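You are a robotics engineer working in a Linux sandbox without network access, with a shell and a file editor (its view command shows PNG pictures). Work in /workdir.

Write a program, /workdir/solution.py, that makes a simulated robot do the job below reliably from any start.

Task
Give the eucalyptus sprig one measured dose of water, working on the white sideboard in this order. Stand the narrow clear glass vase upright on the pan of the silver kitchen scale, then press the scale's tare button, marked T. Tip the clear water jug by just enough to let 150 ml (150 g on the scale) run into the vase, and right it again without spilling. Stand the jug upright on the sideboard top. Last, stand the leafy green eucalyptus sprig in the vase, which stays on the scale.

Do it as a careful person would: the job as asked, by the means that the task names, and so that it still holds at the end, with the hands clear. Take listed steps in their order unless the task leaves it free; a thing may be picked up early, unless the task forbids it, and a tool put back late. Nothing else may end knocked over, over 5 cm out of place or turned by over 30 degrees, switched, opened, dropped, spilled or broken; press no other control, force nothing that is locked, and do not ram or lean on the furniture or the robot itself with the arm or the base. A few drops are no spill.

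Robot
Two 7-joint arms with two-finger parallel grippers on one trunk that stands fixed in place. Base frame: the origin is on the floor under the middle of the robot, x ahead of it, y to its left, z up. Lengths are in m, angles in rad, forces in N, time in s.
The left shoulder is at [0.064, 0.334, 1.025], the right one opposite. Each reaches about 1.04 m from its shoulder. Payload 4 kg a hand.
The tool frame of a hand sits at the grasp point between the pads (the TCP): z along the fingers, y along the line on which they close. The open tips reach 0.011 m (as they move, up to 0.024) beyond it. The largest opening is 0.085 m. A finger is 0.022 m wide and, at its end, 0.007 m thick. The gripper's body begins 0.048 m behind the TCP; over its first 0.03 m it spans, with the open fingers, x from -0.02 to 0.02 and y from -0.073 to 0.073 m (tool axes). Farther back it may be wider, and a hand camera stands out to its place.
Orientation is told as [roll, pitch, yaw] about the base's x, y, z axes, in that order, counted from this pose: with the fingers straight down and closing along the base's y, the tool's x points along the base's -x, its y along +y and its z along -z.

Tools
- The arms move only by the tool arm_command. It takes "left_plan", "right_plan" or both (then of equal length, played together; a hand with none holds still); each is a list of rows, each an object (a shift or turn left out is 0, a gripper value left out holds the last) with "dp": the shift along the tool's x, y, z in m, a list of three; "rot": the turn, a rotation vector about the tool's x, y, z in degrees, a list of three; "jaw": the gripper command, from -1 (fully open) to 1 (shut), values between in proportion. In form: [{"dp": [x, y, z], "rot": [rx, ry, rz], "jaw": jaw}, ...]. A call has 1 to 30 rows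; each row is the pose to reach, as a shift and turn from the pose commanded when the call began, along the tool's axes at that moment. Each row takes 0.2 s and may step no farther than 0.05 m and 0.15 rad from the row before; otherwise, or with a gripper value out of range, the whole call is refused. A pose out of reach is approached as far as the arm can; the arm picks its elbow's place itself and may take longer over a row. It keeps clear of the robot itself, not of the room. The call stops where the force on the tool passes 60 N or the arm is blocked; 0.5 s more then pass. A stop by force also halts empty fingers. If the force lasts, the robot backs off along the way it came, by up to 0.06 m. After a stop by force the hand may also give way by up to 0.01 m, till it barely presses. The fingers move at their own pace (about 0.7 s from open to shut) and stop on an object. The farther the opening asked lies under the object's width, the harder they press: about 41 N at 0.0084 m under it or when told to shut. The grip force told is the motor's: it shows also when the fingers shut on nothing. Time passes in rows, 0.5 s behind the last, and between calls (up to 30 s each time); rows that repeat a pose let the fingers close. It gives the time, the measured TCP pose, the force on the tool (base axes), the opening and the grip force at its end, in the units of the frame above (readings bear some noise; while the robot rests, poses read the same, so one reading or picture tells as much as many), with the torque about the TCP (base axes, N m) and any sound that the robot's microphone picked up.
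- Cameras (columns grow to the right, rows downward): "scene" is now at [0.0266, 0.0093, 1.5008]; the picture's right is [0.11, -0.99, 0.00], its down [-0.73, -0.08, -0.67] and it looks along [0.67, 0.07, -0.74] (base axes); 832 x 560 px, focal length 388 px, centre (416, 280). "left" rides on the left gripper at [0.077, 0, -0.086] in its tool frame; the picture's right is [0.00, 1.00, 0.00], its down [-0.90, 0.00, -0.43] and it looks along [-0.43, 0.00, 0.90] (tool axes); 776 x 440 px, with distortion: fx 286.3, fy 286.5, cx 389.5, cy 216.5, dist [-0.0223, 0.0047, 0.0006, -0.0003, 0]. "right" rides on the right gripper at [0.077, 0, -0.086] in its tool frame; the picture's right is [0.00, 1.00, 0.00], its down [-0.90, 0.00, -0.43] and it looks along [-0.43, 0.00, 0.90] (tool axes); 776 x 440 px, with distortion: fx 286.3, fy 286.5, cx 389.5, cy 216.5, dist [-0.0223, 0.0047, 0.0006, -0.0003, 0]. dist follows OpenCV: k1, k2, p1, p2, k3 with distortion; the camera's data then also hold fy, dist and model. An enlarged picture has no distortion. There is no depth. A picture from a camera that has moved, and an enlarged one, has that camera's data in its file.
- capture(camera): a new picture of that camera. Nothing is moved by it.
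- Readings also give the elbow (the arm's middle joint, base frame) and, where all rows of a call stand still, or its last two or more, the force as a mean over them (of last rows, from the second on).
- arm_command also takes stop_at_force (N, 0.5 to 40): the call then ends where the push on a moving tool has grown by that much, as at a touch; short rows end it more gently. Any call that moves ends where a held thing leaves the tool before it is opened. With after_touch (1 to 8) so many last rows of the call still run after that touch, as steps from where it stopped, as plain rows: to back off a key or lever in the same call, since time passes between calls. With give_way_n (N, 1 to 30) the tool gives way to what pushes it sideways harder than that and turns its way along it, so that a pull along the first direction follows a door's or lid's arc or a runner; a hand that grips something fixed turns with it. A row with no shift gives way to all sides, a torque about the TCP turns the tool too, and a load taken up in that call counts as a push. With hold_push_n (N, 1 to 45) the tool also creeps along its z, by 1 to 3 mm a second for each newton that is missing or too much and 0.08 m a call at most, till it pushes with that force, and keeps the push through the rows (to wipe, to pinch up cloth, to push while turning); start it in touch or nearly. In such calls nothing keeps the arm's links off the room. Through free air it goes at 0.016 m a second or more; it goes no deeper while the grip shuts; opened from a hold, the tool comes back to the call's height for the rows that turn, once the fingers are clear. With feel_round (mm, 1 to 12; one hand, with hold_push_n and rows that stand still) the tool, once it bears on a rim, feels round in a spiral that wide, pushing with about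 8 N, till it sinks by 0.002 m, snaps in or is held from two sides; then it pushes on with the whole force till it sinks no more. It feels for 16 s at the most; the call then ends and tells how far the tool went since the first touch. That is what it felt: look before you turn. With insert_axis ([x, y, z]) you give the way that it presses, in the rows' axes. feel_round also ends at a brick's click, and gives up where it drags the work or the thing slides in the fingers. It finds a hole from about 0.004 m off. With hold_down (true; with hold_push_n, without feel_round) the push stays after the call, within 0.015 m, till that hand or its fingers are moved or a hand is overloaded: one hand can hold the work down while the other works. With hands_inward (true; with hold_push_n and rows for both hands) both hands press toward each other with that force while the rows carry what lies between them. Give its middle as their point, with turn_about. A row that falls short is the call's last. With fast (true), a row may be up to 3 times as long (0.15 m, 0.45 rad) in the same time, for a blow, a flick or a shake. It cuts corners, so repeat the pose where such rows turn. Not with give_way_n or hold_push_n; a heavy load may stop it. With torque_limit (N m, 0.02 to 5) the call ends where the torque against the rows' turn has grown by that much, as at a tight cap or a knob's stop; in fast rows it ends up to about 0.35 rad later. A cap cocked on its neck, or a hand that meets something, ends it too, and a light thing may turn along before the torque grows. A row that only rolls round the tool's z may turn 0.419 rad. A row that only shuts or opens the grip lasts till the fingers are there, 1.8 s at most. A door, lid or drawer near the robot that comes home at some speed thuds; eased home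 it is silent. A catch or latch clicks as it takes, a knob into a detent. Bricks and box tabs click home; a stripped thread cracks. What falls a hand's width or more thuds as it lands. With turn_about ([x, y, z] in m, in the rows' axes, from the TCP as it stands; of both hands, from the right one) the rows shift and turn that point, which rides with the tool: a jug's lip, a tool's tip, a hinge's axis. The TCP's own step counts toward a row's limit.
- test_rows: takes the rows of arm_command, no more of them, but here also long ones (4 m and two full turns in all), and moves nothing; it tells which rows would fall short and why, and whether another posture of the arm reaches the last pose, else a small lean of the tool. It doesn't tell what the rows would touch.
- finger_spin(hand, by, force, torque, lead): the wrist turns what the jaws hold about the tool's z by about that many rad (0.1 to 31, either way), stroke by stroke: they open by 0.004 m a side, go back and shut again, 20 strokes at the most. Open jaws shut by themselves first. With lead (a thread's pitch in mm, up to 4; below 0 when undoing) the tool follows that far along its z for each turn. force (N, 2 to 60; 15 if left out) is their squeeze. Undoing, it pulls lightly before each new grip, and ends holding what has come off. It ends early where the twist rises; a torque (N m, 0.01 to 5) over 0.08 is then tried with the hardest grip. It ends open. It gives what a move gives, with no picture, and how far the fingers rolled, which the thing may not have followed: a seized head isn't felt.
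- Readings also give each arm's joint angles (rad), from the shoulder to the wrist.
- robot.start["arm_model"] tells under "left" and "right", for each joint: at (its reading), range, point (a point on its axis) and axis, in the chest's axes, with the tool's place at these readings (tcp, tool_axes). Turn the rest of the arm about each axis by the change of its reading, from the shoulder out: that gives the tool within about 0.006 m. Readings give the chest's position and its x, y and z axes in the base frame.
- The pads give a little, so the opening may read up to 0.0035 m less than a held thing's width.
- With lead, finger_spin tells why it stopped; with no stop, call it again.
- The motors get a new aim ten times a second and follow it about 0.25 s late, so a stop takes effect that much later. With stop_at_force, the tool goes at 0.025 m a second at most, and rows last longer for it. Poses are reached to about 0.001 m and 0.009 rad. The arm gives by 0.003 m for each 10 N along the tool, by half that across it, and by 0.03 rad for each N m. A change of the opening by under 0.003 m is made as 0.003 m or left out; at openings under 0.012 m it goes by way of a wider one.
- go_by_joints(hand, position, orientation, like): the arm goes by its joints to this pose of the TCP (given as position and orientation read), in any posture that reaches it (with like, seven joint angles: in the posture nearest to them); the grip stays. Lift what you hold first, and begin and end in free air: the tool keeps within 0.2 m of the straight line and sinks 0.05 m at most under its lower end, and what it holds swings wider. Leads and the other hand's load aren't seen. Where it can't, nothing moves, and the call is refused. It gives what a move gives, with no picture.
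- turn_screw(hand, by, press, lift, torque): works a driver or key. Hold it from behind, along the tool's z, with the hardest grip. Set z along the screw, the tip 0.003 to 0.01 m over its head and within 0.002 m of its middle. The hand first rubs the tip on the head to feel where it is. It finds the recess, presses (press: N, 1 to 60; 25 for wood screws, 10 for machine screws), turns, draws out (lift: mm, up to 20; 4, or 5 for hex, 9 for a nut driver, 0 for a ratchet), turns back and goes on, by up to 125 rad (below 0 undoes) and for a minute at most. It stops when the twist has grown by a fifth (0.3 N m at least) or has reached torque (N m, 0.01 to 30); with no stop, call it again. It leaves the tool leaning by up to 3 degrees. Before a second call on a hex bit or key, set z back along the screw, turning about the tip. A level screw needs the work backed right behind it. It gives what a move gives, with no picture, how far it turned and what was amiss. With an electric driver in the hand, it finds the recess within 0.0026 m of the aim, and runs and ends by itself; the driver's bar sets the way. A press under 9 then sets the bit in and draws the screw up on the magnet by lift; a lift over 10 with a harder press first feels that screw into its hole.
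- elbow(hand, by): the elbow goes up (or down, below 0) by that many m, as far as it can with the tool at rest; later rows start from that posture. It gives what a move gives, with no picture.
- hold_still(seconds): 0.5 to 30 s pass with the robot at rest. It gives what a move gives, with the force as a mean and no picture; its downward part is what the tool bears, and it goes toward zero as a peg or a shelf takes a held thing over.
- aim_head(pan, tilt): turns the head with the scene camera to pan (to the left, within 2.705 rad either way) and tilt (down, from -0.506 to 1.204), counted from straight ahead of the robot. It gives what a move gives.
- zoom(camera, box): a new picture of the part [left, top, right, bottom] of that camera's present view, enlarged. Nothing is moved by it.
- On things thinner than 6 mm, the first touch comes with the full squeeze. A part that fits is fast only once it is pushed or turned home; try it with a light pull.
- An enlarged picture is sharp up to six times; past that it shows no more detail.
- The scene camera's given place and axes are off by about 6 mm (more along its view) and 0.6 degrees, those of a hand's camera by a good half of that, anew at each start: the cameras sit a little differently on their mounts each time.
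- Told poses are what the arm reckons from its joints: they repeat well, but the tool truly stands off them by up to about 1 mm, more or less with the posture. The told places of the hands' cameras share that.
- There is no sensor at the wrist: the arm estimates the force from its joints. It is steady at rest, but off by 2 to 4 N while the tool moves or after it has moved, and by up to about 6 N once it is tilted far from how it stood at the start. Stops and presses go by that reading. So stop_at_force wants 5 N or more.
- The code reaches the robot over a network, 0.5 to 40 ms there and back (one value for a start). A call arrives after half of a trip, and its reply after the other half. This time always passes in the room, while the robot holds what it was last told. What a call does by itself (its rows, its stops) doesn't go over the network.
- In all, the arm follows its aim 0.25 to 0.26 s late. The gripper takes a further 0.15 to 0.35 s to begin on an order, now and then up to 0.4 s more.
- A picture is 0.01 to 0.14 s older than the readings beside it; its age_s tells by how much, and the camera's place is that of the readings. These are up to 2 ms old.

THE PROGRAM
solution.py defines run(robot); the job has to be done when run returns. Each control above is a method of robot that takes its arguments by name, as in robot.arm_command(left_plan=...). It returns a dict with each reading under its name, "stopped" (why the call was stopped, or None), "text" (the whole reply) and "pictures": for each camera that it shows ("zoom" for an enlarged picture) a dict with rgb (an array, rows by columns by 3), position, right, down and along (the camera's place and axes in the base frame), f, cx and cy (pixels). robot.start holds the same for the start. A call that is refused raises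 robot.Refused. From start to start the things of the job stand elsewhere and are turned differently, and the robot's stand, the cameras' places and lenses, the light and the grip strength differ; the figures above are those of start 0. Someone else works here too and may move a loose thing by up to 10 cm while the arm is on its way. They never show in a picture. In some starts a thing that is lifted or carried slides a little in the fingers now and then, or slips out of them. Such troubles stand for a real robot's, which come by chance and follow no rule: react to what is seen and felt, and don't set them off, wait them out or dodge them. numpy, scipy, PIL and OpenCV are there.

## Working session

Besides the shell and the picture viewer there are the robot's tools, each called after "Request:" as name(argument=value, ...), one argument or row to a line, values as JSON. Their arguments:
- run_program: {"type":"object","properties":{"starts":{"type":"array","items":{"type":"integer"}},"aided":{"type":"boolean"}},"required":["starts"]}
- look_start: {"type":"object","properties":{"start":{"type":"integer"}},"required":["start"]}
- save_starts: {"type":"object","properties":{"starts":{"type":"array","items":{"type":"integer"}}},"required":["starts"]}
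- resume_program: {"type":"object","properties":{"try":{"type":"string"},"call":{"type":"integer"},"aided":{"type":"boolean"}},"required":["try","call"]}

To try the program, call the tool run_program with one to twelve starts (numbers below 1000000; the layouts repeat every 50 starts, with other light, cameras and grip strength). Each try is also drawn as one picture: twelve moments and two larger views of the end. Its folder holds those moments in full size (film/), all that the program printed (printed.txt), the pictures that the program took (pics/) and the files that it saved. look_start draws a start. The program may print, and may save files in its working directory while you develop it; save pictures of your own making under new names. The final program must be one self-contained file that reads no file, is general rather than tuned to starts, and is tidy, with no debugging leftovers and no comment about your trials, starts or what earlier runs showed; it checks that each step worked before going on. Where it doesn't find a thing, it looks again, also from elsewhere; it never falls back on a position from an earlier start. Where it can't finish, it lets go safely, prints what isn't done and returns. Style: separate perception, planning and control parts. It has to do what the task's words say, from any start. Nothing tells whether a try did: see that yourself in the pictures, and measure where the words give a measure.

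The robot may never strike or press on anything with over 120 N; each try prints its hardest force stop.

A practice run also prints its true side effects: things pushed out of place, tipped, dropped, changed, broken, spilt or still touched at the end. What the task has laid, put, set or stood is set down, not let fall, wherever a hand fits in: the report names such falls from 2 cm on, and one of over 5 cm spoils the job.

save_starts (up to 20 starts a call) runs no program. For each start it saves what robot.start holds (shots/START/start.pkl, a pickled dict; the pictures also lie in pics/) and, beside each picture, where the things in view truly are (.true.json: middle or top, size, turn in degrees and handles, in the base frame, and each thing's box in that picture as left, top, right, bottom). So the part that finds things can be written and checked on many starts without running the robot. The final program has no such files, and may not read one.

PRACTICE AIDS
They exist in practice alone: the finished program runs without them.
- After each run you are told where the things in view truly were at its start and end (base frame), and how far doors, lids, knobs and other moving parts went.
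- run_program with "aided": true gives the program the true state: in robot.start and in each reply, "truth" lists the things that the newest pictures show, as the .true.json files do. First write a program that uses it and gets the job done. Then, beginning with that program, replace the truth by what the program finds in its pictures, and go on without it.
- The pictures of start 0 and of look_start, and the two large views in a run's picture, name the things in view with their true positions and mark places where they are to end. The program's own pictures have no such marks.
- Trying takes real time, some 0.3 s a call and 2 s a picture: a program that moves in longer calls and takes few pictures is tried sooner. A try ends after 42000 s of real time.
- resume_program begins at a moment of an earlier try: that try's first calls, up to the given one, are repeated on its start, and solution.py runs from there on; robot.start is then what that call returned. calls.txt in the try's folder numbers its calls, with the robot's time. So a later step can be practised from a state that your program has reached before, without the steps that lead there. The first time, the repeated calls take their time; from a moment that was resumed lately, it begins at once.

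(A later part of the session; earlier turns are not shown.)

```bash
cd /workdir && cat src/0_head.py src/1_perception.py
```

```text
"""Give a eucalyptus sprig one measured dose of water.

The right hand stands the vase on the scale, presses the tare button and then holds
its camera where it sees the display, the vase and the jug's lip. The left hand turns
the jug's handle to where it can be held, pours by the display, stands the jug down
and stands the sprig in the vase.

Parts: the things, geometry, perception, planning, control, the job.
Poses are 4 x 4 matrices in the base frame; lengths are in m, angles in degrees
(joint angles in rad).
"""
import itertools
import warnings
from dataclasses import dataclass, replace

import cv2
import numpy as np
from scipy.spatial import KDTree
from scipy.spatial.transform import Rotation

# ======================================================================================
# The things
# ======================================================================================

DOSE = 150                      # g of water
TOP = 0.82                      # height of the sideboard top
DEPTH = 0.44                    # from the wall to its front edge
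AHEAD = np.array([0.78, 0.03, TOP])     # where the head looks first
NEAREST_THING = 0.56            # x that the hands stay short of till the top has been seen

# Vase: origin under the middle of its foot.
VASE_HEIGHT = 0.16
VASE_RIM = 0.0417               # radius of the middle of the rim
VASE_FLOOR = 0.008              # thickness of its bottom
VASE_HOLD = 0.085               # height at which the fingers take it

# Scale: origin in the middle of the pan, x away from the display.
PAN = TOP + 0.018
BUTTON = np.array([-0.104, -0.055, 0.003])
BUTTON_RADIUS = 0.009
DISPLAY = np.array([-0.104, 0.0, 0.0])
DISPLAY_SIZE = np.array([0.024, 0.06, 0.0])
SCALE_MIDDLE = np.array([-0.018, 0.0, 0.0])
SCALE_SIZE = np.array([0.22, 0.17, 0.0])

# Jug: origin under the middle of its foot, x toward the handle.
JUG_HEIGHT = 0.21
JUG_RIM = 0.0485
JUG_BELLY = 0.06
JUG_FOOT = 0.05
JUG_WEIGHT = 15.0               # N, well filled
JUG_CENTRE = np.array([0.01, 0.0, 0.085])
LIP = np.array([-0.0615, 0.0, JUG_HEIGHT])
SPOUT_SPREAD = 24.0             # the angle round the rim over which the spout fades out
HANDLE = np.array([0.105, 0.0, 0.134])
GRAMS_PER_DEGREE = 23.0         # water that one more degree of tilt lets out
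SPOUT_FLOW = 0.0365             # g/s for each (g of water above the lip) ** 1.5

# Sprig, as it lies: origin in the pair of leaves that the fingers take, x toward the tip.
SPRIG_LEVEL = TOP + 0.007
SPRIG_WIDTH = 0.044             # across that pair of leaves
STEM = np.array([[-197, 21, -3], [-135, 8, -3], [-110, 4, -3]]) / 1000
LEAVES = np.array([             # their outline
    [-100, 22, 0], [-108, -12, 0], [-94, -27, 0], [-70, -26, 0], [-47, -25, 0], [-23, -23, 0],
    [0, -21, 0], [24, -17, 0], [45, -12, 0], [68, -7, 0], [76, 10, 0], [68, 22, 0], [45, 20, 0],
    [25, 21, 0], [2, 21, 0], [-21, 21, 0], [-43, 24, 0], [-65, 27, 0], [-88, 30, 0],
    [-100, 22, 0]]) / 1000


class Trouble(Exception):
    """A step did not work out."""


# ======================================================================================
# Geometry
# ======================================================================================

X, Y, Z = np.eye(3)
inverse = np.linalg.inv


def make_pose(origin=(0, 0, 0), turn=(0, 0, 0)):
    """Pose, or stack of poses, from an origin and a rotation vector."""
    origin, turn = np.broadcast_arrays(np.asarray(origin, float), np.asarray(turn, float))
    pose = np.zeros(origin.shape[:-1] + (4, 4))
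    rotation = Rotation.from_rotvec(np.radians(turn).reshape(-1, 3)).as_matrix()
    pose[..., :3, :3] = rotation.reshape(origin.shape + (3,))
    pose[..., :3, 3] = origin
    pose[..., 3, 3] = 1
    return pose


def turn_about(point, turn):
    """The motion that turns about a point."""
    return make_pose(point, turn) @ make_pose(-np.asarray(point))


def moved(pose, shift):
    """The pose, shifted along the base's axes."""
    return make_pose(shift) @ pose


def backed(tool, distance):
    """The tool pose, drawn back along its fingers."""
    return tool @ make_pose(-distance * Z)


def tool_pose(point, heading, pitch):
    """Fingers at a point, with a heading and a downward pitch; the camera is on top."""
    return (make_pose(point, heading * Z) @ make_pose(turn=(90 + pitch) * Y)
            @ make_pose(turn=180 * Z))


def place(pose, points):
    """Where a point, or an array of points, of a posed thing lies."""
    points = np.asarray(points, float)
    placed = np.atleast_2d(points) @ np.swapaxes(pose[..., :3, :3], -1, -2)
    placed = placed + pose[..., None, :3, 3]
    return placed if points.ndim > 1 else placed[..., 0, :]


def origin_of(pose):
    return pose[..., :3, 3]


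def turn_of(pose):
    return np.degrees(Rotation.from_matrix(pose[..., :3, :3]).as_rotvec())


def heading_of(vector):
    return np.degrees(np.arctan2(vector[1], vector[0]))


def yaw_of(pose):
    return wrapped(heading_of(pose[:3, 1]) - 90)


def tilt_of(pose):
    return np.degrees(np.arccos(np.clip(pose[2, 2], -1, 1)))


def toward(heading):
    """Level unit vector, or vectors, of a heading."""
    angle = np.radians(heading)
    return np.stack([np.cos(angle), np.sin(angle), 0 * angle], -1)


def wrapped(angle):
    return (angle + 180) % 360 - 180


def length(vector):
    return np.linalg.norm(vector, axis=-1)


def gap(first, second):
    """Distance and angle between two poses."""
    change = inverse(first) @ second
    return length(origin_of(change)), length(turn_of(change))


def near(first, second, distance, angle):
    apart, turned = gap(first, second)
    return apart < distance and turned < angle


def blend(first, second, shares):
    """Poses at these shares of the straight way between two poses."""
    shares = np.asarray(shares, float)[:, None]
    turns = make_pose(turn=shares * turn_of(inverse(first) @ second))
    return moved(first @ turns, shares * (origin_of(second) - origin_of(first)))


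def lattice(*axes):
    """Every combination of the values given for each axis, one to a row."""
    return np.stack(np.meshgrid(*axes, indexing="ij"), -1).reshape(-1, len(axes)).astype(float)


# ======================================================================================
# Perception: fitting outlines to pictures
# ======================================================================================

def camera_pose(picture):
    pose = make_pose(picture["position"])
    pose[:3, :3] = np.column_stack([picture["right"], picture["down"], picture["along"]])
    return pose


class View:
    """An enlarged picture of what lies round a point. Pixels are complex: column + i row."""

    def __init__(self, picture, point, correction=(0, 0, 0)):
        self.pose = camera_pose(picture) @ make_pose(correction)
        self.focus = picture["f"]
        self.centre = complex(picture["cx"] - 0.5, picture["cy"] - 0.5)
        self.scale = self.focus / place(inverse(self.pose), point)[2]
        self.colours = np.log(picture["rgb"].astype(np.float32) + 10)
        self.light = self.colours @ np.float32([0.3, 0.4, 0.3])
        self.green = self.colours @ np.float32([-0.5, 1.0, -0.5])

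    def project(self, points):
        x, y, z = np.moveaxis((points - origin_of(self.pose)) @ self.pose[:3, :3], -1, 0)
        return self.centre + self.focus * (x + 1j * y) / np.maximum(z, 0.01)

    def shows(self, pixels):
        rows, columns = self.light.shape
        return (np.abs(pixels.real / columns - 0.5) < 0.5) & (np.abs(pixels.imag / rows - 0.5) < 0.5)

    def blurred(self, layer, width):
        return cv2.GaussianBlur(layer, (0, 0), float(np.clip(width * self.scale, 0.6, 15)))

    def across(self, strokes, reach):
        """The pixel in the middle of each stroke, and a step from there to its left."""
        ends = self.project(strokes)
        along = ends[..., 1::2] - ends[..., 0::2]
        depth = np.maximum((strokes[..., ::2, :] - origin_of(self.pose)) @ self.pose[:3, 2], 0.01)
        step = -1j * np.maximum(reach * self.focus / depth, 2) * along / (np.abs(along) + 1e-9)
        return ends[..., 0::2] + along / 2, step


def sample(layer, pixels):
    return cv2.remap(layer, pixels.real.astype(np.float32), pixels.imag.astype(np.float32),
                     cv2.INTER_LINEAR, borderMode=cv2.BORDER_REPLICATE)


def strokes_along(corners, parts=1):
    """A line through the corners as short strokes: start, end, start, end and so on."""
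    corners = np.asarray(corners, float)
    points = np.linspace(corners[:-1], corners[1:], parts + 1, axis=1)
    return np.stack([points[:, :-1], points[:, 1:]], 2).reshape(-1, 3)


def ring(middle, radius, parts):
    return strokes_along(middle + radius * toward(np.linspace(0, 360, parts + 1)))


def evidence(contrast, usual):
    """Mean support, 1 at the most, that the contrasts along an outline give."""
    return (contrast / (np.abs(contrast) + usual)).mean(-1)


def dark_line(view, strokes, reach):
    """Rates poses by how well the strokes lie on a thin dark line."""
    layer = view.blurred(view.light, reach / 3)

    def rate(poses):
        middle, step = view.across(place(poses, strokes), reach)
        beside = np.minimum(sample(layer, middle + step), sample(layer, middle - step))
        return evidence(np.maximum(beside - sample(layer, middle), 0), 0.15)
    return rate


def edge(view, layer, strokes, reach, usual):
    """Rates poses by how much higher the layer is to the left of the strokes."""
    layer = view.blurred(layer, reach)

    def rate(poses):
        middle, step = view.across(place(poses, strokes), reach)
        return evidence(sample(layer, middle + step) - sample(layer, middle - step), usual)
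    return rate


def together(*rates):
    return lambda poses: sum(rate(poses) for rate in rates) / len(rates)


def best_of(rate, poses, count=1):
    ratings = [rate(part) for part in np.array_split(poses, len(poses) // 2000 + 1)]
    return poses[np.argsort(-np.concatenate(ratings))[:count]].squeeze()


def refine(rate, pose, shift, turn, pivot=(0, 0, 0)):
    """The best pose within about this shift and turn along its own axes, and its rating."""
    chance = np.random.default_rng(0)
    middle, spread = np.zeros(6), np.eye(6)
    for _ in range(10):
        changes = middle + chance.normal(size=(300, 6)) @ np.linalg.cholesky(spread).T
        poses = (pose @ make_pose(pivot + changes[:, :3] * shift, changes[:, 3:] * turn)
                 @ make_pose(-np.asarray(pivot)))
        ratings = rate(poses)
        best = np.argsort(0.001 * length(changes) ** 2 - ratings)[:30]
        middle = changes[best].mean(0)
        spread = 0.25 * spread + 0.75 * np.cov(changes[best].T)
    return poses[best[0]], ratings[best[0]]


# ======================================================================================
# Perception: the things
# ======================================================================================

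GRAIN = 0.01                    # of the map of the other things on the top


def box(middle, size):
    """The eight corners of a box."""
    return middle + lattice(*[(-0.5, 0.5)] * 3) * size


def filled(corners, step):
    """Points all through the upright box round these corners."""
    return lattice(*map(np.arange, corners.min(0), corners.max(0) + step / 2, [step] * 3))


class Shape:
    """How a thing is found: first by a mark that looks alike at any turn, then as a whole."""
    name = None
    level = TOP                 # height of its origin
    mark = np.zeros(3)
    bounds = None               # what a close look has to show
    turns = make_pose(turn=np.arange(0, 360, 6)[:, None] * Z)
    candidates = 40             # so many places of the mark are tried at every turn
    reaches = (0.006, 0.003)    # how far beside the outline each round of the search looks
    least = 0.33                # rating under which the thing counts as not seen
    hold = np.zeros(3)          # where the fingers hold it
    play = None                 # shifts and turns that it may make between them

    def rate_mark(self, view, reach):
        raise NotImplementedError

    def rate(self, view, reach):
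        raise NotImplementedError

    def find(self, view, region):
        """The pose of the thing if its origin is in this level region, else None."""
        turns = make_pose(self.mark) @ self.turns @ make_pose(-self.mark)
        spots = filled(region, 0.004)
        for reach in self.reaches:
            likely = best_of(self.rate_mark(view, reach), make_pose(spots), self.candidates)
            rate = self.rate(view, reach)
            pose = best_of(rate, (likely[:, None] @ turns).reshape(-1, 4, 4))
            pose, rating = refine(rate, pose, reach / 2, 3 * Z * (len(turns) > 1), self.mark)
            spots = filled(box(place(pose, self.mark) - self.mark, 0.012), 0.001)
        self.rating = rating
        return moved(pose, (region[0, 2] - pose[2, 3]) * Z) if rating > self.least else None

    def find_held(self, view, guess):
        """The pose of the thing, which may have slid and turned in the fingers, else None."""
        plays = make_pose(self.hold + self.play[:, :3], self.play[:, 3:]) @ make_pose(-self.hold)
        for starts in (guess[None], guess @ plays):
            pose = best_of(self.rate(view, 0.009), starts)
            for reach in (0.007, 0.003):
                pose, rating = refine(self.rate(view, reach), pose, reach / 2, 400 * reach, self.hold)
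            if rating > 0.52:
                break
        self.rating = rating
        return pose if rating > 0.8 * self.least else None


class Vase(Shape):
    """Clear glass hardly shows, but its rim is a dark line."""
    name = "vase"
    mark = (VASE_HEIGHT - 0.001) * Z
    bounds = box(mark, (0.09, 0.09, 0))
    turns = make_pose()[None]

    def rate_mark(self, view, reach):
        return dark_line(view, ring(self.mark, VASE_RIM, 24), reach)

    def rate(self, view, reach):
        return dark_line(view, ring(self.mark, VASE_RIM, 48), reach)


class Jug(Shape):
    """Found by its rim; the spout tells where the handle is."""
    name = "jug"
    mark = (JUG_HEIGHT - 0.001) * Z
    bounds = box(mark, (0.13, 0.13, 0))
    least = 0.38
    hold = HANDLE
    play = lattice((-0.004, 0, 0.004), (-0.004, 0, 0.004), np.arange(-0.024, 0.009, 0.004),
                   (-6, 0, 6), np.arange(-20, 21, 1.5), (-5, -2.5, 0, 2.5, 5))

    def rate_mark(self, view, reach):
        return dark_line(view, ring(self.mark, JUG_RIM, 24), reach)

    def rate(self, view, reach):
        angles = np.linspace(-180, 180, 61)
        radii = JUG_RIM - (LIP[0] + JUG_RIM) * np.exp(-(angles / SPOUT_SPREAD) ** 2)
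        return dark_line(view, strokes_along(self.mark - radii[:, None] * toward(angles)), reach)


class Scale(Shape):
    """Found by its black button and the green display beside it."""
    name = "scale"
    level = PAN
    mark = BUTTON * (1, 1, 0.2)
    bounds = box(DISPLAY - 0.017 * Y, (0.03, 0.1, 0))
    candidates = 150
    reaches = (0.005,)
    least = 0.5

    def rate_mark(self, view, reach):
        return edge(view, -view.light, ring(self.mark, BUTTON_RADIUS, 12), reach / 3, 0.4)

    def rate_display(self, view, reach):
        frame = strokes_along(box(DISPLAY, DISPLAY_SIZE)[[0, 4, 6, 2, 0]], 8)
        return edge(view, view.green, frame, reach / 4, 0.04)

    def rate(self, view, reach):
        return together(self.rate_mark(view, reach), self.rate_display(view, reach))


class Sprig(Shape):
    """Found by its green leaves and dark stem, lying on either face."""
    name = "sprig"
    level = SPRIG_LEVEL
    bounds = box(-0.06 * X, (0.28, 0.07, 0))
    turns = np.vstack([Shape.turns, Shape.turns @ make_pose(turn=180 * X)])
    candidates = 600
    reaches = (0.004,)
    least = 0.38
    play = lattice(np.arange(-0.024, 0.013, 0.006), [0], (-0.005, 0, 0.005),
                   (-20, 0, 20), np.arange(-30, 31, 2), np.arange(-12, 13, 2))

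    def rate_mark(self, view, reach):
        green = view.blurred(view.green, reach)
        beside = ring(self.mark, 0.05, 6)[::2]
        return lambda poses: np.median(
            sample(green, view.project(place(poses, [self.mark])))
            - sample(green, view.project(place(poses, beside))), axis=-1)

    def rate(self, view, reach):
        outline = strokes_along(LEAVES, 2)
        return together(edge(view, view.green, outline, reach, 0.08),
                        edge(view, -view.light, outline, reach, 0.4),
                        dark_line(view, strokes_along(STEM, 5), 1.5 * reach))


VASE, JUG, SCALE, SPRIG = Vase(), Jug(), Scale(), Sprig()


def find_pads(view, tool):
    """The shift, along the camera's axes, that puts the open fingers where the view shows them."""
    sides = np.array([[(11, 43.5, -26.5), (11, 43.5, 8)], [(8, 42.5, 11), (-8, 42.5, 11)],
                      [(-11, 42.5, 7), (-11, 42.5, -26.5)], [(11, 49, -26.5), (11, 44, -26.5)]])
    pad = np.vstack([strokes_along(side / 1000, 7) for side in sides])
    pads = np.vstack([pad, pad[::-1] * (1, -1, 1)])
    shifts = make_pose(filled(box(0, 0.024), 0.002))
    seen = best_of(edge(view, -view.light, pads, 0.001, 0.2), tool @ shifts)
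    seen, rating = refine(edge(view, -view.light, pads, 0.0004, 0.2), seen, 0.0015, 0)
    return (origin_of(tool) - origin_of(seen)) @ view.pose[:3, :3] * (rating > 0.55)


def find_wall(view):
    """The x of the wall, from the dark gap behind the sideboard."""
    gap_line = strokes_along([-0.3 * Y, 0.3 * Y], 40)
    trials = lattice(np.arange(0.85, 1.25, 0.003), [0], [TOP], np.arange(-3, 3.1, 0.5))
    poses = make_pose(trials[:, :3], trials[:, 3:] * Z)
    return best_of(dark_line(view, gap_line, 0.012), poses)[0, 3]


def find_clutter(views, region):
    """Points of the dark or coloured things on the top: what no view shows to be white."""
    spots = filled(region, GRAIN)
    points = spots[:, None] + np.arange(0.025, 0.36, GRAIN)[:, None] * Z
    solid, witnesses = np.ones(points.shape[:2], bool), np.zeros(points.shape[:2])
    for view in views:
        top = view.project(spots)
        tint = view.colours - np.median(sample(view.colours, top[view.shows(top)][None]), 1)
        shade = tint.mean(-1)
        marked = np.uint8((shade < -0.6) | (length(tint - shade[..., None]) > 0.15))
        marked = cv2.dilate(cv2.erode(marked, np.ones((4, 4))), np.ones((13, 13)))
        pixels = view.project(points)
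        solid &= (sample(marked, pixels) > 0) | ~view.shows(pixels)
        witnesses += view.shows(pixels)
    solid &= witnesses > 1
    solid &= solid[:, :4].any(1, keepdims=True)
    return points[np.logical_or.accumulate(solid[:, ::-1], 1)[:, ::-1]]


# ======================================================================================
# Perception: the display
# ======================================================================================

DOT = 0.000275                  # size of a pixel of the straightened display
CELL = (40, 55)                 # width and height of a digit's cell in these pixels
UNIT = 62                       # width of the " g" behind the digits
LINE = 65                       # height of the text, down to the tail of the g
SIGNS = "0123456789-"
FONT = """
|  :++:    .++     .::.    .:::      ##+ .++++++   +##+. .::::::.  ::::   .+++:          |
| :####: .+###    +####+  +####+    +##+ .##++++  +#++## .######: +#++#+ .##+##+         |
|.#+  ## :#:##   .##..##..#+..##.  .#+#+ .#+     :#+  ::. ....+#..#+  +#.:#+  +#.        |
|.#+  +#... ##.  ...  +#. ..  +#.  #+:#+ .#+...  +#:         .#: .#+  +#.+#:  :#:        |
|:#:  :#:   ##.      .##.   .:#+  +#.:#+ :#####: +#:+##:     ##   +#::#+ :#:  +#:        |
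|:#:  :#:   ##.     .##:    ##+. .#: :#+ :##::##.###++##.   :#:   :####: .##:+##+        |
|:#:  :#:   ##.    :##:     ..##.#+  :#+      :#:+#:  +#+   ##   .#+  +#. :##++#:    ++++|
|.#+  +#.   ##.   :##.   ...  :#:######## .   :#:+#:  :#+  :#+   :#:  :#:     :#:    ++++|
| ##..##    ##.  .##.    :#+. +#:+++++##+:#+ .+#::#+  +#:  +#:   :#+  +#:.++ .##.        |
| :####. :++##++::######: +#####.    .#+ .#####+  ##++##.  +#.    +#++#+ .+####:         |
|  .::.  :++++++:.::::::.  ::::      .#+  .:+:.   .+##+.   ::      ::::   .:++:          |
"""


def sign_cells(view, scale):
    """The ink of each sign before the unit, with a margin; none if the text is partly hidden."""
    scale, _ = refine(SCALE.rate_display(view, 0.003), scale, 0.002, Z, DISPLAY)
    rows, columns = DOT * np.mgrid[-40:41, -103:104][..., None]
    face = sample(view.blurred(view.light, DOT),
                  view.project(place(scale, DISPLAY - rows * X - columns * Y)))
    darkest, paper = np.percentile(face, (2, 70))
    ink = np.clip((paper - face) / max(paper - darkest, 0.2), 0, 1).astype(np.float32)
    left, top, width, height = cv2.boundingRect(cv2.medianBlur(np.uint8(ink > 0.5), 5))
    if not 45 < height < 78 or abs(2 * left + width - ink.shape[1]) > 14:
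        return []
    text = cv2.resize(ink[top:top + height, left:left + width], (width * LINE // height, LINE))
    ends = range(text.shape[1] - UNIT, 10, -CELL[0])[::-1]
    text = np.pad(text, ((6, 0), (CELL[0] + 7, 0)))
    return [text[:CELL[1] + 8, end:end + CELL[0] + 14] for end in ends]


def read_display(view, scale):
    """The grams that the display shows, or None."""
    shades = [[" .:+#".find(mark) for mark in line.strip("|")] for line in FONT.strip().split("\n")]
    signs = [cv2.resize(sign, CELL) for sign in np.hsplit(np.float32(shades), len(SIGNS))]
    text = ""
    for cell in sign_cells(view, scale):
        likeness = [cv2.matchTemplate(cell, sign, cv2.TM_CCOEFF_NORMED).max() for sign in signs]
        text += SIGNS[np.argmax(likeness)] if max(likeness) > 0.8 else "?"
    return int(text) if text.removeprefix("-").isdigit() else None
```

```bash
cd /workdir && cat src/2_arm.py src/3_plans.py
```

```text
# ======================================================================================
# Planning: the arm
# ======================================================================================

REST = np.array([-0.35, -0.3, 0.0, 1.9, 0.0, 0.7, 0.0])    # clear of the head camera's view
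SHOULDER_STRENGTH = 34.0        # N m; under more, the arm sinks
WRIST_BACK = 0.31               # from the TCP to the wrist joint
WRIST_REACH = (0.265, 0.727)    # from the shoulder
WIDE = 0.085                    # the largest opening
POURING_GRIP = tool_pose(HANDLE, -90, 0)    # in the jug's frame


def hand_balls(opening):
    """Balls (x, y, z, radius) in the tool frame that cover fingers, camera and wrist."""
    half = opening / 2
    side = [(0, half + 0.004, 0.005, 0.012), (0, half + 0.012, -0.025, 0.016),
            (0, 0.036 + 0.4 * half, -0.06, 0.022), (0.055, 0.025, -0.15, 0.025)]
    middle = [(0, 0, -0.105, 0.043), (0.085, 0, -0.105, 0.03), (0, 0, -0.16, 0.047),
              (0, 0, -0.23, 0.047), (0, 0, -WRIST_BACK, 0.065)]
    return np.array(side + [(x, -y, z, r) for x, y, z, r in side] + middle)


@dataclass
class Space:
    """What the arm has to keep off, besides the top."""
    wall: float
    posts: list = ()            # x, y, radius and height of each
    balls: list = ()            # x, y, z and radius of each
    clutter: KDTree = None

    def clearance(self, points, radii):
        """Least gap between each set of balls and anything in the way."""
        gaps = np.minimum(points[..., 2] - TOP, self.wall - points[..., 0])
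        for x, y, radius, height in self.posts:
            beside = length(points[..., :2] - (x, y)) - radius
            above = points[..., 2] - height
            corner = np.hypot(np.maximum(beside, 0), np.maximum(above, 0))
            gaps = np.minimum(gaps, corner + np.minimum(np.maximum(beside, above), 0))
        for ball in self.balls:
            gaps = np.minimum(gaps, length(points - ball[:3]) - ball[3])
        gaps = gaps - radii
        if self.clutter is not None:    # its map errs on the large side, so it counts less
            apart = self.clutter.query(points, distance_upper_bound=0.13)[0]
            gaps = np.minimum(gaps, (apart - radii) / 2 + 0.024)
        return gaps.min(-1)

    def way(self, start, goal, balls):
        """Tool poses from start to goal; they bend toward the robot where that gives room."""
        def worth(bend):
            poses = [start, *moved(blend(start, goal, (0.15, 0.85)), -bend * X), goal]
            passed = np.vstack([blend(first, second, np.linspace(0.2, 0.8, 5))
                                for first, second in zip(poses, poses[1:])])
            room = self.clearance(place(passed, balls[:, :3]), balls[:, 3]).min()
            return min(room, 0.04) - 0.1 * bend, poses[1:]
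        return max(map(worth, np.arange(0, 0.09, 0.02)), key=lambda pair: pair[0])[1]


@dataclass
class Plan:
    """Tool poses to pass, by name and in order, and the posture in which to begin."""
    poses: dict
    cost: float = 0.0
    loaded: tuple = ()          # names of the poses in which the hand bears the jug
    posture: np.ndarray = None

    def __getitem__(self, name):
        return self.poses[name]

    def following(self, motion):
        return replace(self, poses={name: motion @ pose for name, pose in self.poses.items()})


class Arm:
    """Kinematics of one arm; every method works on a stack of postures."""

    def __init__(self, start, side):
        model = start["arm_model"][side]
        chest = make_pose(start["chest position"])
        chest[:3, :3] = np.transpose(start["chest axes"])
        self.at = np.array(model["at"])
        self.low, self.high = np.transpose(model["range"])
        self.points = place(chest, model["point"])
        self.axes = np.array(model["axis"]) @ chest[:3, :3].T
        self.axes /= length(self.axes)[:, None]
        tool = make_pose(model["tcp"])
        tool[:3, :3] = np.transpose(model["tool_axes"])
        self.tool = make_pose(origin_of(chest @ tool), turn_of(chest @ tool))
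        self.shoulder = self.points[1]
        self.seeds = np.array([
            [0.3 * swing, 0.7, swing, 1.5, twist, bend, roll] for swing, twist, bend, roll
            in itertools.product(np.linspace(-1.5, 1.5, 9), (-1.6, 0, 1.6), (-1, 1), (-1.5, 1.5))])

    def forward(self, postures):
        """Tool poses, and a point on and the direction of each joint's axis."""
        frame, points, axes = np.tile(np.eye(4), (len(postures), 1, 1)), [], []
        for point, axis, angle in zip(self.points, self.axes, (postures - self.at).T):
            points.append(place(frame, point))
            axes.append(frame[:, :3, :3] @ axis)
            frame = frame @ turn_about(point, np.degrees(angle)[:, None] * axis)
        return frame @ self.tool, np.stack(points, 1), np.stack(axes, 1)

    def solve(self, postures, targets, rounds):
        """Take postures to the target poses by the least joint motion; tell which arrive."""
        for _ in range(rounds):
            tools, points, axes = self.forward(postures)
            error = np.hstack([origin_of(targets) - origin_of(tools),
                               0.3 * np.radians(turn_of(targets @ inverse(tools)))])
            effect = np.dstack([np.cross(axes, origin_of(tools)[:, None] - points), 0.3 * axes])
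            damped = effect.transpose(0, 2, 1) @ effect + 2e-4 * np.eye(6)
            step = (effect @ np.linalg.solve(damped, error[..., None]))[..., 0]
            postures = postures + step / np.maximum(1, np.abs(step).max(1)[:, None] / 0.4)
        return postures, length(error) < 0.003

    def shoulder_torque(self, postures):
        """Gravity's torque on the shoulder while the hand holds the jug for pouring."""
        tools, points, axes = self.forward(postures)
        shoulder, elbow, wrist = points[:, 1], points[:, 3], points[:, 5]
        load = place(inverse(POURING_GRIP), JUG_CENTRE)
        moment = (19.4 * (elbow - shoulder) + 29.3 * (wrist - shoulder) + 3.15 * tools[:, :3, 2]
                  + JUG_WEIGHT * (place(tools, load) - shoulder))
        return np.abs((np.cross(moment, Z) * axes[:, 1]).sum(1))

    def clearance(self, postures, space, balls=None):
        """Least gap to anything in the way: of the links, and of the hand's balls if given."""
        tools, points, _ = self.forward(postures)
        elbow, wrist = points[:, 3], points[:, 5]
        links = np.stack([elbow, (elbow + wrist) / 2, wrist], 1)
        trunk = np.hypot(links[..., 0], links[..., 1]).min(1) - 0.2
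        gaps = np.minimum(space.clearance(links, 0.07), trunk)
        if balls is None:
            return gaps
        return np.minimum(gaps, space.clearance(place(tools, balls[:, :3]), balls[:, 3]))

    def strain(self, postures, space):
        """Cost of postures near a joint's end, near things or with a low elbow."""
        spare = np.minimum(postures - self.low, self.high - postures).min(1)
        room = self.clearance(postures, space)
        cost = (8 * np.maximum(0.3 - spare, 0) + 40 * np.maximum(0.05 - room, 0)
                + 3 * np.maximum(postures[:, 1] - 1.3, 0))
        return np.where((spare > 0.04) & (room > 0.01), cost, np.inf)

    def choose(self, plans, now, space, balls):
        """The best of the plans that the arm can follow, with its posture; None if none."""
        ranked = []
        for plan in plans:
            poses = np.array(list(plan.poses.values()))
            reach = length(origin_of(backed(poses, WRIST_BACK)) - self.shoulder)
            room = space.clearance(place(poses, balls[:, :3]), balls[:, 3]).min()
            if WRIST_REACH[0] < reach.min() and reach.max() < WRIST_REACH[1] and room > 0:
                ranked.append(replace(plan, cost=plan.cost + 100 * max(0.03 - room, 0)))
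        ranked.sort(key=lambda plan: plan.cost)
        for first in range(0, min(len(ranked), 48), 12):
            best = self._best_followed(ranked[first:first + 12], now, space)
            if best:
                return best
        return None

    def _best_followed(self, plans, now, space):
        seeds = np.vstack([self.seeds, now])
        owner = np.repeat(np.arange(len(plans)), len(seeds))
        names = list(plans[0].poses)
        begins, arrived = self.solve(np.tile(seeds, (len(plans), 1)),
                                     np.array([plan[names[0]] for plan in plans])[owner], 25)
        begins = np.radians(wrapped(np.degrees(begins)))
        usable = np.flatnonzero(arrived & np.isfinite(self.strain(begins, space)))
        if not len(usable):
            return None
        kinds = np.column_stack([owner, np.round(begins / 0.25)])[usable]
        usable = usable[np.unique(kinds, axis=0, return_index=True)[1]]
        owner, begins = owner[usable], begins[usable]
        postures, strain, torque = begins, self.strain(begins, space), np.zeros(len(begins))
        for before, name in zip(names, names[1:]):
            way = np.array([blend(plan[before], plan[name], (0.25, 0.5, 0.75, 1))
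                            for plan in plans])
            for targets in way[owner].transpose(1, 0, 2, 3):
                postures, arrived = self.solve(postures, targets, 4)
                strain = np.maximum(strain, np.where(arrived, self.strain(postures, space), np.inf))
            if name in plans[0].loaded:
                torque = np.maximum(torque, self.shoulder_torque(postures))
        cost = (np.array([plan.cost for plan in plans])[owner] + strain
                + 0.15 * np.abs(begins - now).sum(1) + 0.1 * np.abs(postures - begins).sum(1)
                + 0.6 * np.maximum(torque - (SHOULDER_STRENGTH - 4), 0))
        cost[torque > SHOULDER_STRENGTH] = np.inf
        best = np.argmin(cost)
        if not np.isfinite(cost[best]):
            return None
        return replace(plans[owner[best]], posture=begins[best], cost=cost[best])

    def route(self, start, goal, space, balls):
        """Postures that lead from start to goal through free air, in short swings."""
        def room(first, second):
            return self.clearance(np.linspace(first, second, 30), space, balls).min()

        wanted = min(0.04, self.clearance(np.array([start, goal]), space, balls).min() - 0.004)
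        if room(start, goal) >= wanted:
            return self._swings(start, goal)
        chance = np.random.default_rng(0)
        vias = start + chance.uniform(size=(300, 7)) * (goal - start)
        vias[:, :4] += chance.uniform(size=(300, 1)) * (REST[:4] - vias[:, :4])
        vias = np.clip(vias + chance.normal(0, 0.2, vias.shape), self.low + 0.1, self.high - 0.1)
        for via in vias[np.argsort(length(vias - start) + length(vias - goal))]:
            if room(start, via) >= wanted and room(via, goal) >= wanted:
                return self._swings(start, via) + self._swings(via, goal)
        raise Trouble("there is no free way for the arm")

    def _swings(self, start, goal):
        """Split a swing till the tool keeps close to a straight line in each part."""
        way = origin_of(self.forward(np.linspace(start, goal, 12))[0])
        bulge = length(way - np.linspace(way[0], way[-1], 12)).max()
        if bulge < 0.12 and way[:, 2].min() > min(way[0, 2], way[-1, 2]) - 0.025:
            return [goal]
        middle = (start + goal) / 2
        return self._swings(start, middle) + self._swings(middle, goal)


# ======================================================================================
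# Planning: the steps
# ======================================================================================

HANDLE_OPENING = 0.043          # lets one finger pass between the handle and the jug
RIM_OPENING = 0.034
SPRIG_OPENING = 0.068
HANDY_YAW = 95.0                # of the jug: its handle points to the robot's left
SAG = 16.0                      # by which the upright jug hangs forward in the fingers
POURING_TILT = 55.0             # from here on the lip is over the vase
LAST_TILT = 92.0
# The lip's way: the jug's tilt, and how far the lip is before and over the vase's mouth.
LIP_WAY = np.array([[0, 0.085, 0.09], [25, 0.065, 0.07], [42, 0.045, 0.045],
                    [POURING_TILT, 0.016, 0.026], [68, 0.012, 0.02]])
LIFTING_X = 0.8                 # farther out than this the filled jug is heavy for the arm
BULK = {                        # balls (x, y, z, radius) that stand for a carried thing
    VASE: lattice([0], [0], (0.05, 0.09, 0.13), [0.045]),
    JUG: lattice([0], [0], (0.06, 0.11, 0.16), [0.062]),
    SPRIG: lattice(np.arange(-0.19, 0.08, 0.04), [0.01], [0], [0.025])}


@dataclass
class World:
    """What has been seen: the wall, the things of the job and the other things."""
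    wall: float
    poses: dict
    clutter: KDTree = None

    def __getitem__(self, shape):
        return self.poses[shape]

    def space(self, balls, without=None):
        posts = {VASE: [(0, VASE_RIM + 0.002, VASE_HEIGHT)],
                 JUG: [(0, JUG_BELLY + 0.002, JUG_HEIGHT), (HANDLE[0] - 0.01, 0.02, 0.19)]}
        return Space(self.wall, [
            (*place(self[shape], out * X)[:2], radius, self[shape][2, 3] + height)
            for shape in posts if shape is not without and shape in self.poses
            for out, radius, height in posts[shape]], balls, self.clutter)

    def gap_to_scale(self, spots):
        beyond = np.abs(place(inverse(self[SCALE]), spots) - SCALE_MIDDLE) - SCALE_SIZE / 2
        return length(np.maximum(beyond[:, :2], 0))

    def room_on_top(self, spots):
        """Gap from each spot on the top to its edges and to all on it but the jug."""
        sprig = place(self[SPRIG], np.vstack([LEAVES, strokes_along(STEM, 3)]))
        return np.min([self.gap_to_scale(spots), KDTree(sprig).query(spots)[0],
                       self.clutter.query(spots + 0.025 * Z)[0], self.wall - spots[:, 0],
                       spots[:, 0] - (self.wall - DEPTH)], axis=0)

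    def pan_spot(self):
        """Where the vase is to stand: from mid-pan a little toward the arm that pours."""
        return origin_of(self[SCALE]) + (-0.013, 0.008, 0)

    def vase_on_pan(self):
        return length(origin_of(self[VASE]) - origin_of(self[SCALE])) < 0.04

    def mouth(self):
        return place(self[VASE], VASE_HEIGHT * Z)


def reach_poses(grip, short, back, up):
    """The way to a grip: from where the camera sees the thing, by a stop just short of it."""
    return {"hover": moved(backed(grip, back), up * Z), "before": backed(grip, short), "grip": grip}


def vase_plans(world):
    for first, last in lattice(range(-50, 21, 10), (-20, 0)):
        grip = tool_pose(place(world[VASE], VASE_HOLD * Z), first, 25)
        down = tool_pose(world.pan_spot() + VASE_HOLD * Z, last, 25)
        yield Plan({**reach_poses(grip, 0.065, 0.11, 0.06), "down": down,
                    "clear": backed(down, 0.08)}, (abs(first + 15) + abs(first - last)) / 30)


def tare_plans(world):
    for heading, pitch in lattice(range(-30, 31, 15), (50, 60)):
        tips = tool_pose(place(world[SCALE], BUTTON), heading, pitch)
        press = tips @ make_pose((0.009, 0, -0.024))    # the lower edge of the shut tips presses
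        yield Plan({"hover": backed(press, 0.1), "before": moved(press, 0.012 * Z), "press": press},
                   abs(heading + 10) / 30 + (60 - pitch) / 30)


def watch_plans(world):
    """Poses of the right hand that show the display between its fingers, and both rims."""
    for bearing, distance in lattice((35, 45, 55, 65), (0.19, 0.23)):
        point = world.mouth() - distance * toward(bearing) + 0.11 * Z
        heading = heading_of(place(world[SCALE], DISPLAY) - point)
        yield Plan({"watch": tool_pose(point, heading - 5, 22)},
                   abs(bearing - 45) / 15 + 10 * (0.23 - distance))


def holding(jug, sag):
    """The tool pose that holds the jug in this pose when it sags by so much."""
    return jug @ turn_about(HANDLE, sag * Y) @ POURING_GRIP


def pouring(world, yaw, tilt):
    """The jug's pose at this tilt on the lip's way."""
    before, over = (np.interp(tilt, LIP_WAY[:, 0], column) for column in LIP_WAY.T[1:])
    lip = world.mouth() + before * toward(yaw) + over * Z
    return make_pose(lip, yaw * Z) @ make_pose(turn=-tilt * Y) @ make_pose(-LIP)


def tipping_of(jug):
    """The jug's tilt toward its spout."""
    return np.degrees(np.arctan2(jug[2, 0], jug[2, 2]))


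def handle_poses(grip):
    """The way to a level grip of the handle, beginning where the camera looks down on the rim."""
    poses = reach_poses(grip, 0.045, 0.09, 0.125)
    return {**poses, "hover": poses["hover"] @ make_pose(turn=-15 * Y)}


def pour_plans(world, jug):
    if abs(wrapped(yaw_of(jug) - HANDY_YAW)) > 42:
        return
    for yaw in (85, 95, 105, 115):
        yield Plan({**handle_poses(jug @ POURING_GRIP),
                    "lifted": holding(moved(jug, 0.045 * Z), SAG),
                    "upright": holding(pouring(world, yaw, 0), SAG),
                    "tipped": holding(pouring(world, yaw, 68), SAG / 3),
                    "emptied": holding(pouring(world, yaw, LAST_TILT), 0)},
                   abs(yaw - HANDY_YAW) / 30, ("lifted", "upright", "tipped"))


def tilt_step(missing, flow):
    """How much farther to tip the jug, so that the flow dies down as the dose is reached."""
    above_lip = (max(flow, 0) / SPOUT_FLOW) ** (2 / 3)
    return float(np.clip((min(missing + 10, 36) - above_lip) / GRAMS_PER_DEGREE, -4, 1.5))


def turn_plans(world, wanted):
    """Strokes that turn the standing jug toward a yaw, pinching its rim from the side."""
    jug, space = world[JUG], world.space((), without=JUG)
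    missing = wrapped(wanted - yaw_of(jug))
    for turn in (missing, *range(-100, 101, 20)):
        left_over = abs(wrapped(missing - turn))
        shares = np.linspace(0, 1, 9)[:, None]
        handle = place(jug @ make_pose(turn=shares * turn * Z), [HANDLE])
        if abs(turn) > 110 or left_over > abs(missing) - 5 or space.clearance(handle, 0.018).min() < 0:
            continue
        for heading, side, pitch in lattice(range(-65, 66, 5), (-90, 90), (30, 40)):
            if not 45 < abs(wrapped(heading + side - yaw_of(jug))) < 135:
                continue                                # the handle or the spout is in the way
            if abs(heading + turn) > 70:
                continue
            rim = place(jug, JUG_HEIGHT * Z) + (JUG_RIM - 0.002) * toward(heading + side)
            grip = tool_pose(rim - 0.003 * (Z + toward(heading)), heading, pitch)
            half, full = (turn_about(origin_of(jug), share * turn * Z) @ grip for share in (0.5, 1))
            yield Plan({**reach_poses(grip, 0.05, 0.09, 0.01), "half": half, "turned": full,
                        "clear": backed(full, 0.06)},
                       left_over / 8 + abs(heading + turn / 2 + 10) / 40 + (40 - pitch) / 20)


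def slide_plans(world):
    """Pulls at the handle that bring the standing jug to where the arm can lift it."""
    jug = world[JUG]
    for shift in lattice(np.arange(-0.2, -0.03, 0.02), np.arange(-0.04, 0.05, 0.02), [0]):
        passed = origin_of(jug) + np.linspace(0.3, 1, 5)[:, None] * shift
        room = world.room_on_top(passed).min() - JUG_FOOT
        for side in (180, -90, 90) if room > 0 else ():
            grip = jug @ tool_pose(HANDLE, side, 0)
            slid = moved(grip, shift)
            yield Plan({**handle_poses(grip), "slid": slid, "clear": backed(slid, 0.06)},
                       40 * abs(passed[-1, 0] - LIFTING_X + 0.01) + 10 * abs(shift[1]) + 100 * max(0.025 - room, 0))


def sprig_grip(sprig, lean):
    """Fingers down across the leaves, leaning by so much toward the sprig's tip."""
    tips = tool_pose(origin_of(sprig), heading_of(sprig[:3, 0]), 90 - lean)
    return moved(backed(tips, 0.0175), 0.009 * abs(np.sin(np.radians(lean))) * Z)


def jug_rest_plans(world, upright):
    """Ways to stand the held jug where it leaves the hand room at the sprig."""
    balls = hand_balls(SPRIG_OPENING)
    picking = place(sprig_grip(world[SPRIG], 0), balls[:, :3])
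    spots = origin_of(world[JUG]) + lattice(*[np.arange(-0.09, 0.1, 0.03)] * 2, [0])
    for spot, room in zip(spots, world.room_on_top(spots) - JUG_FOOT):
        for yaw in (60, 78, 95, 112) if room > 0.008 else ():
            jug = make_pose(spot, yaw * Z)
            free = World(world.wall, {JUG: jug}).space(()).clearance(picking + 0.1 * Z * (picking[:, 2:] < 0.9), balls[:, 3])
            down = holding(jug, SAG)
            yield Plan({"upright": upright, "over": moved(down, 0.045 * Z), "down": down,
                        "clear": backed(down, 0.07)},
                       150 * max(0.03 - room, 0) + 100 * max(0.05 - free, 0) + abs(yaw - 90) / 60
                       + 5 * length(spot - origin_of(world[JUG])) + 30 * max(spot[0] - LIFTING_X, 0),
                       ("over", "down"))


def hanging(stem_end, heading, sprig):
    """The pose of the sprig, lying on the same face, held upright by a level hand."""
    held = inverse(sprig_grip(sprig, 0)) @ sprig
    pose = tool_pose((0, 0, 0), heading, 0) @ held @ make_pose(turn=-heading_of(-STEM[0]) * Z)
    return moved(pose, stem_end - place(pose, STEM[0]))


def sprig_plans(world):
    for lean in (0, -10, 10, -18, 18, -26, 26, -35, 35):
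        grip = sprig_grip(world[SPRIG], lean)
        for up in (0.13, 0.09):
            yield Plan({**reach_poses(grip, 0.05, up, 0), "lifted": backed(grip, up)},
                       abs(lean) / 12 + 20 * (0.13 - up))


def insert_plans(world, grip):
    """Ways to lower the sprig, held with this pose in the tool frame, into the vase."""
    floor = place(world[VASE], VASE_FLOOR * Z)
    for heading in range(-60, 21, 10):
        over, down = (hanging(end, heading, world[SPRIG]) @ inverse(grip)
                      for end in (world.mouth() + 0.045 * Z, floor))
        yield Plan({"over": over, "down": down, "clear": moved(down, -0.1 * toward(heading))},
                   abs(heading + 20) / 30)
```

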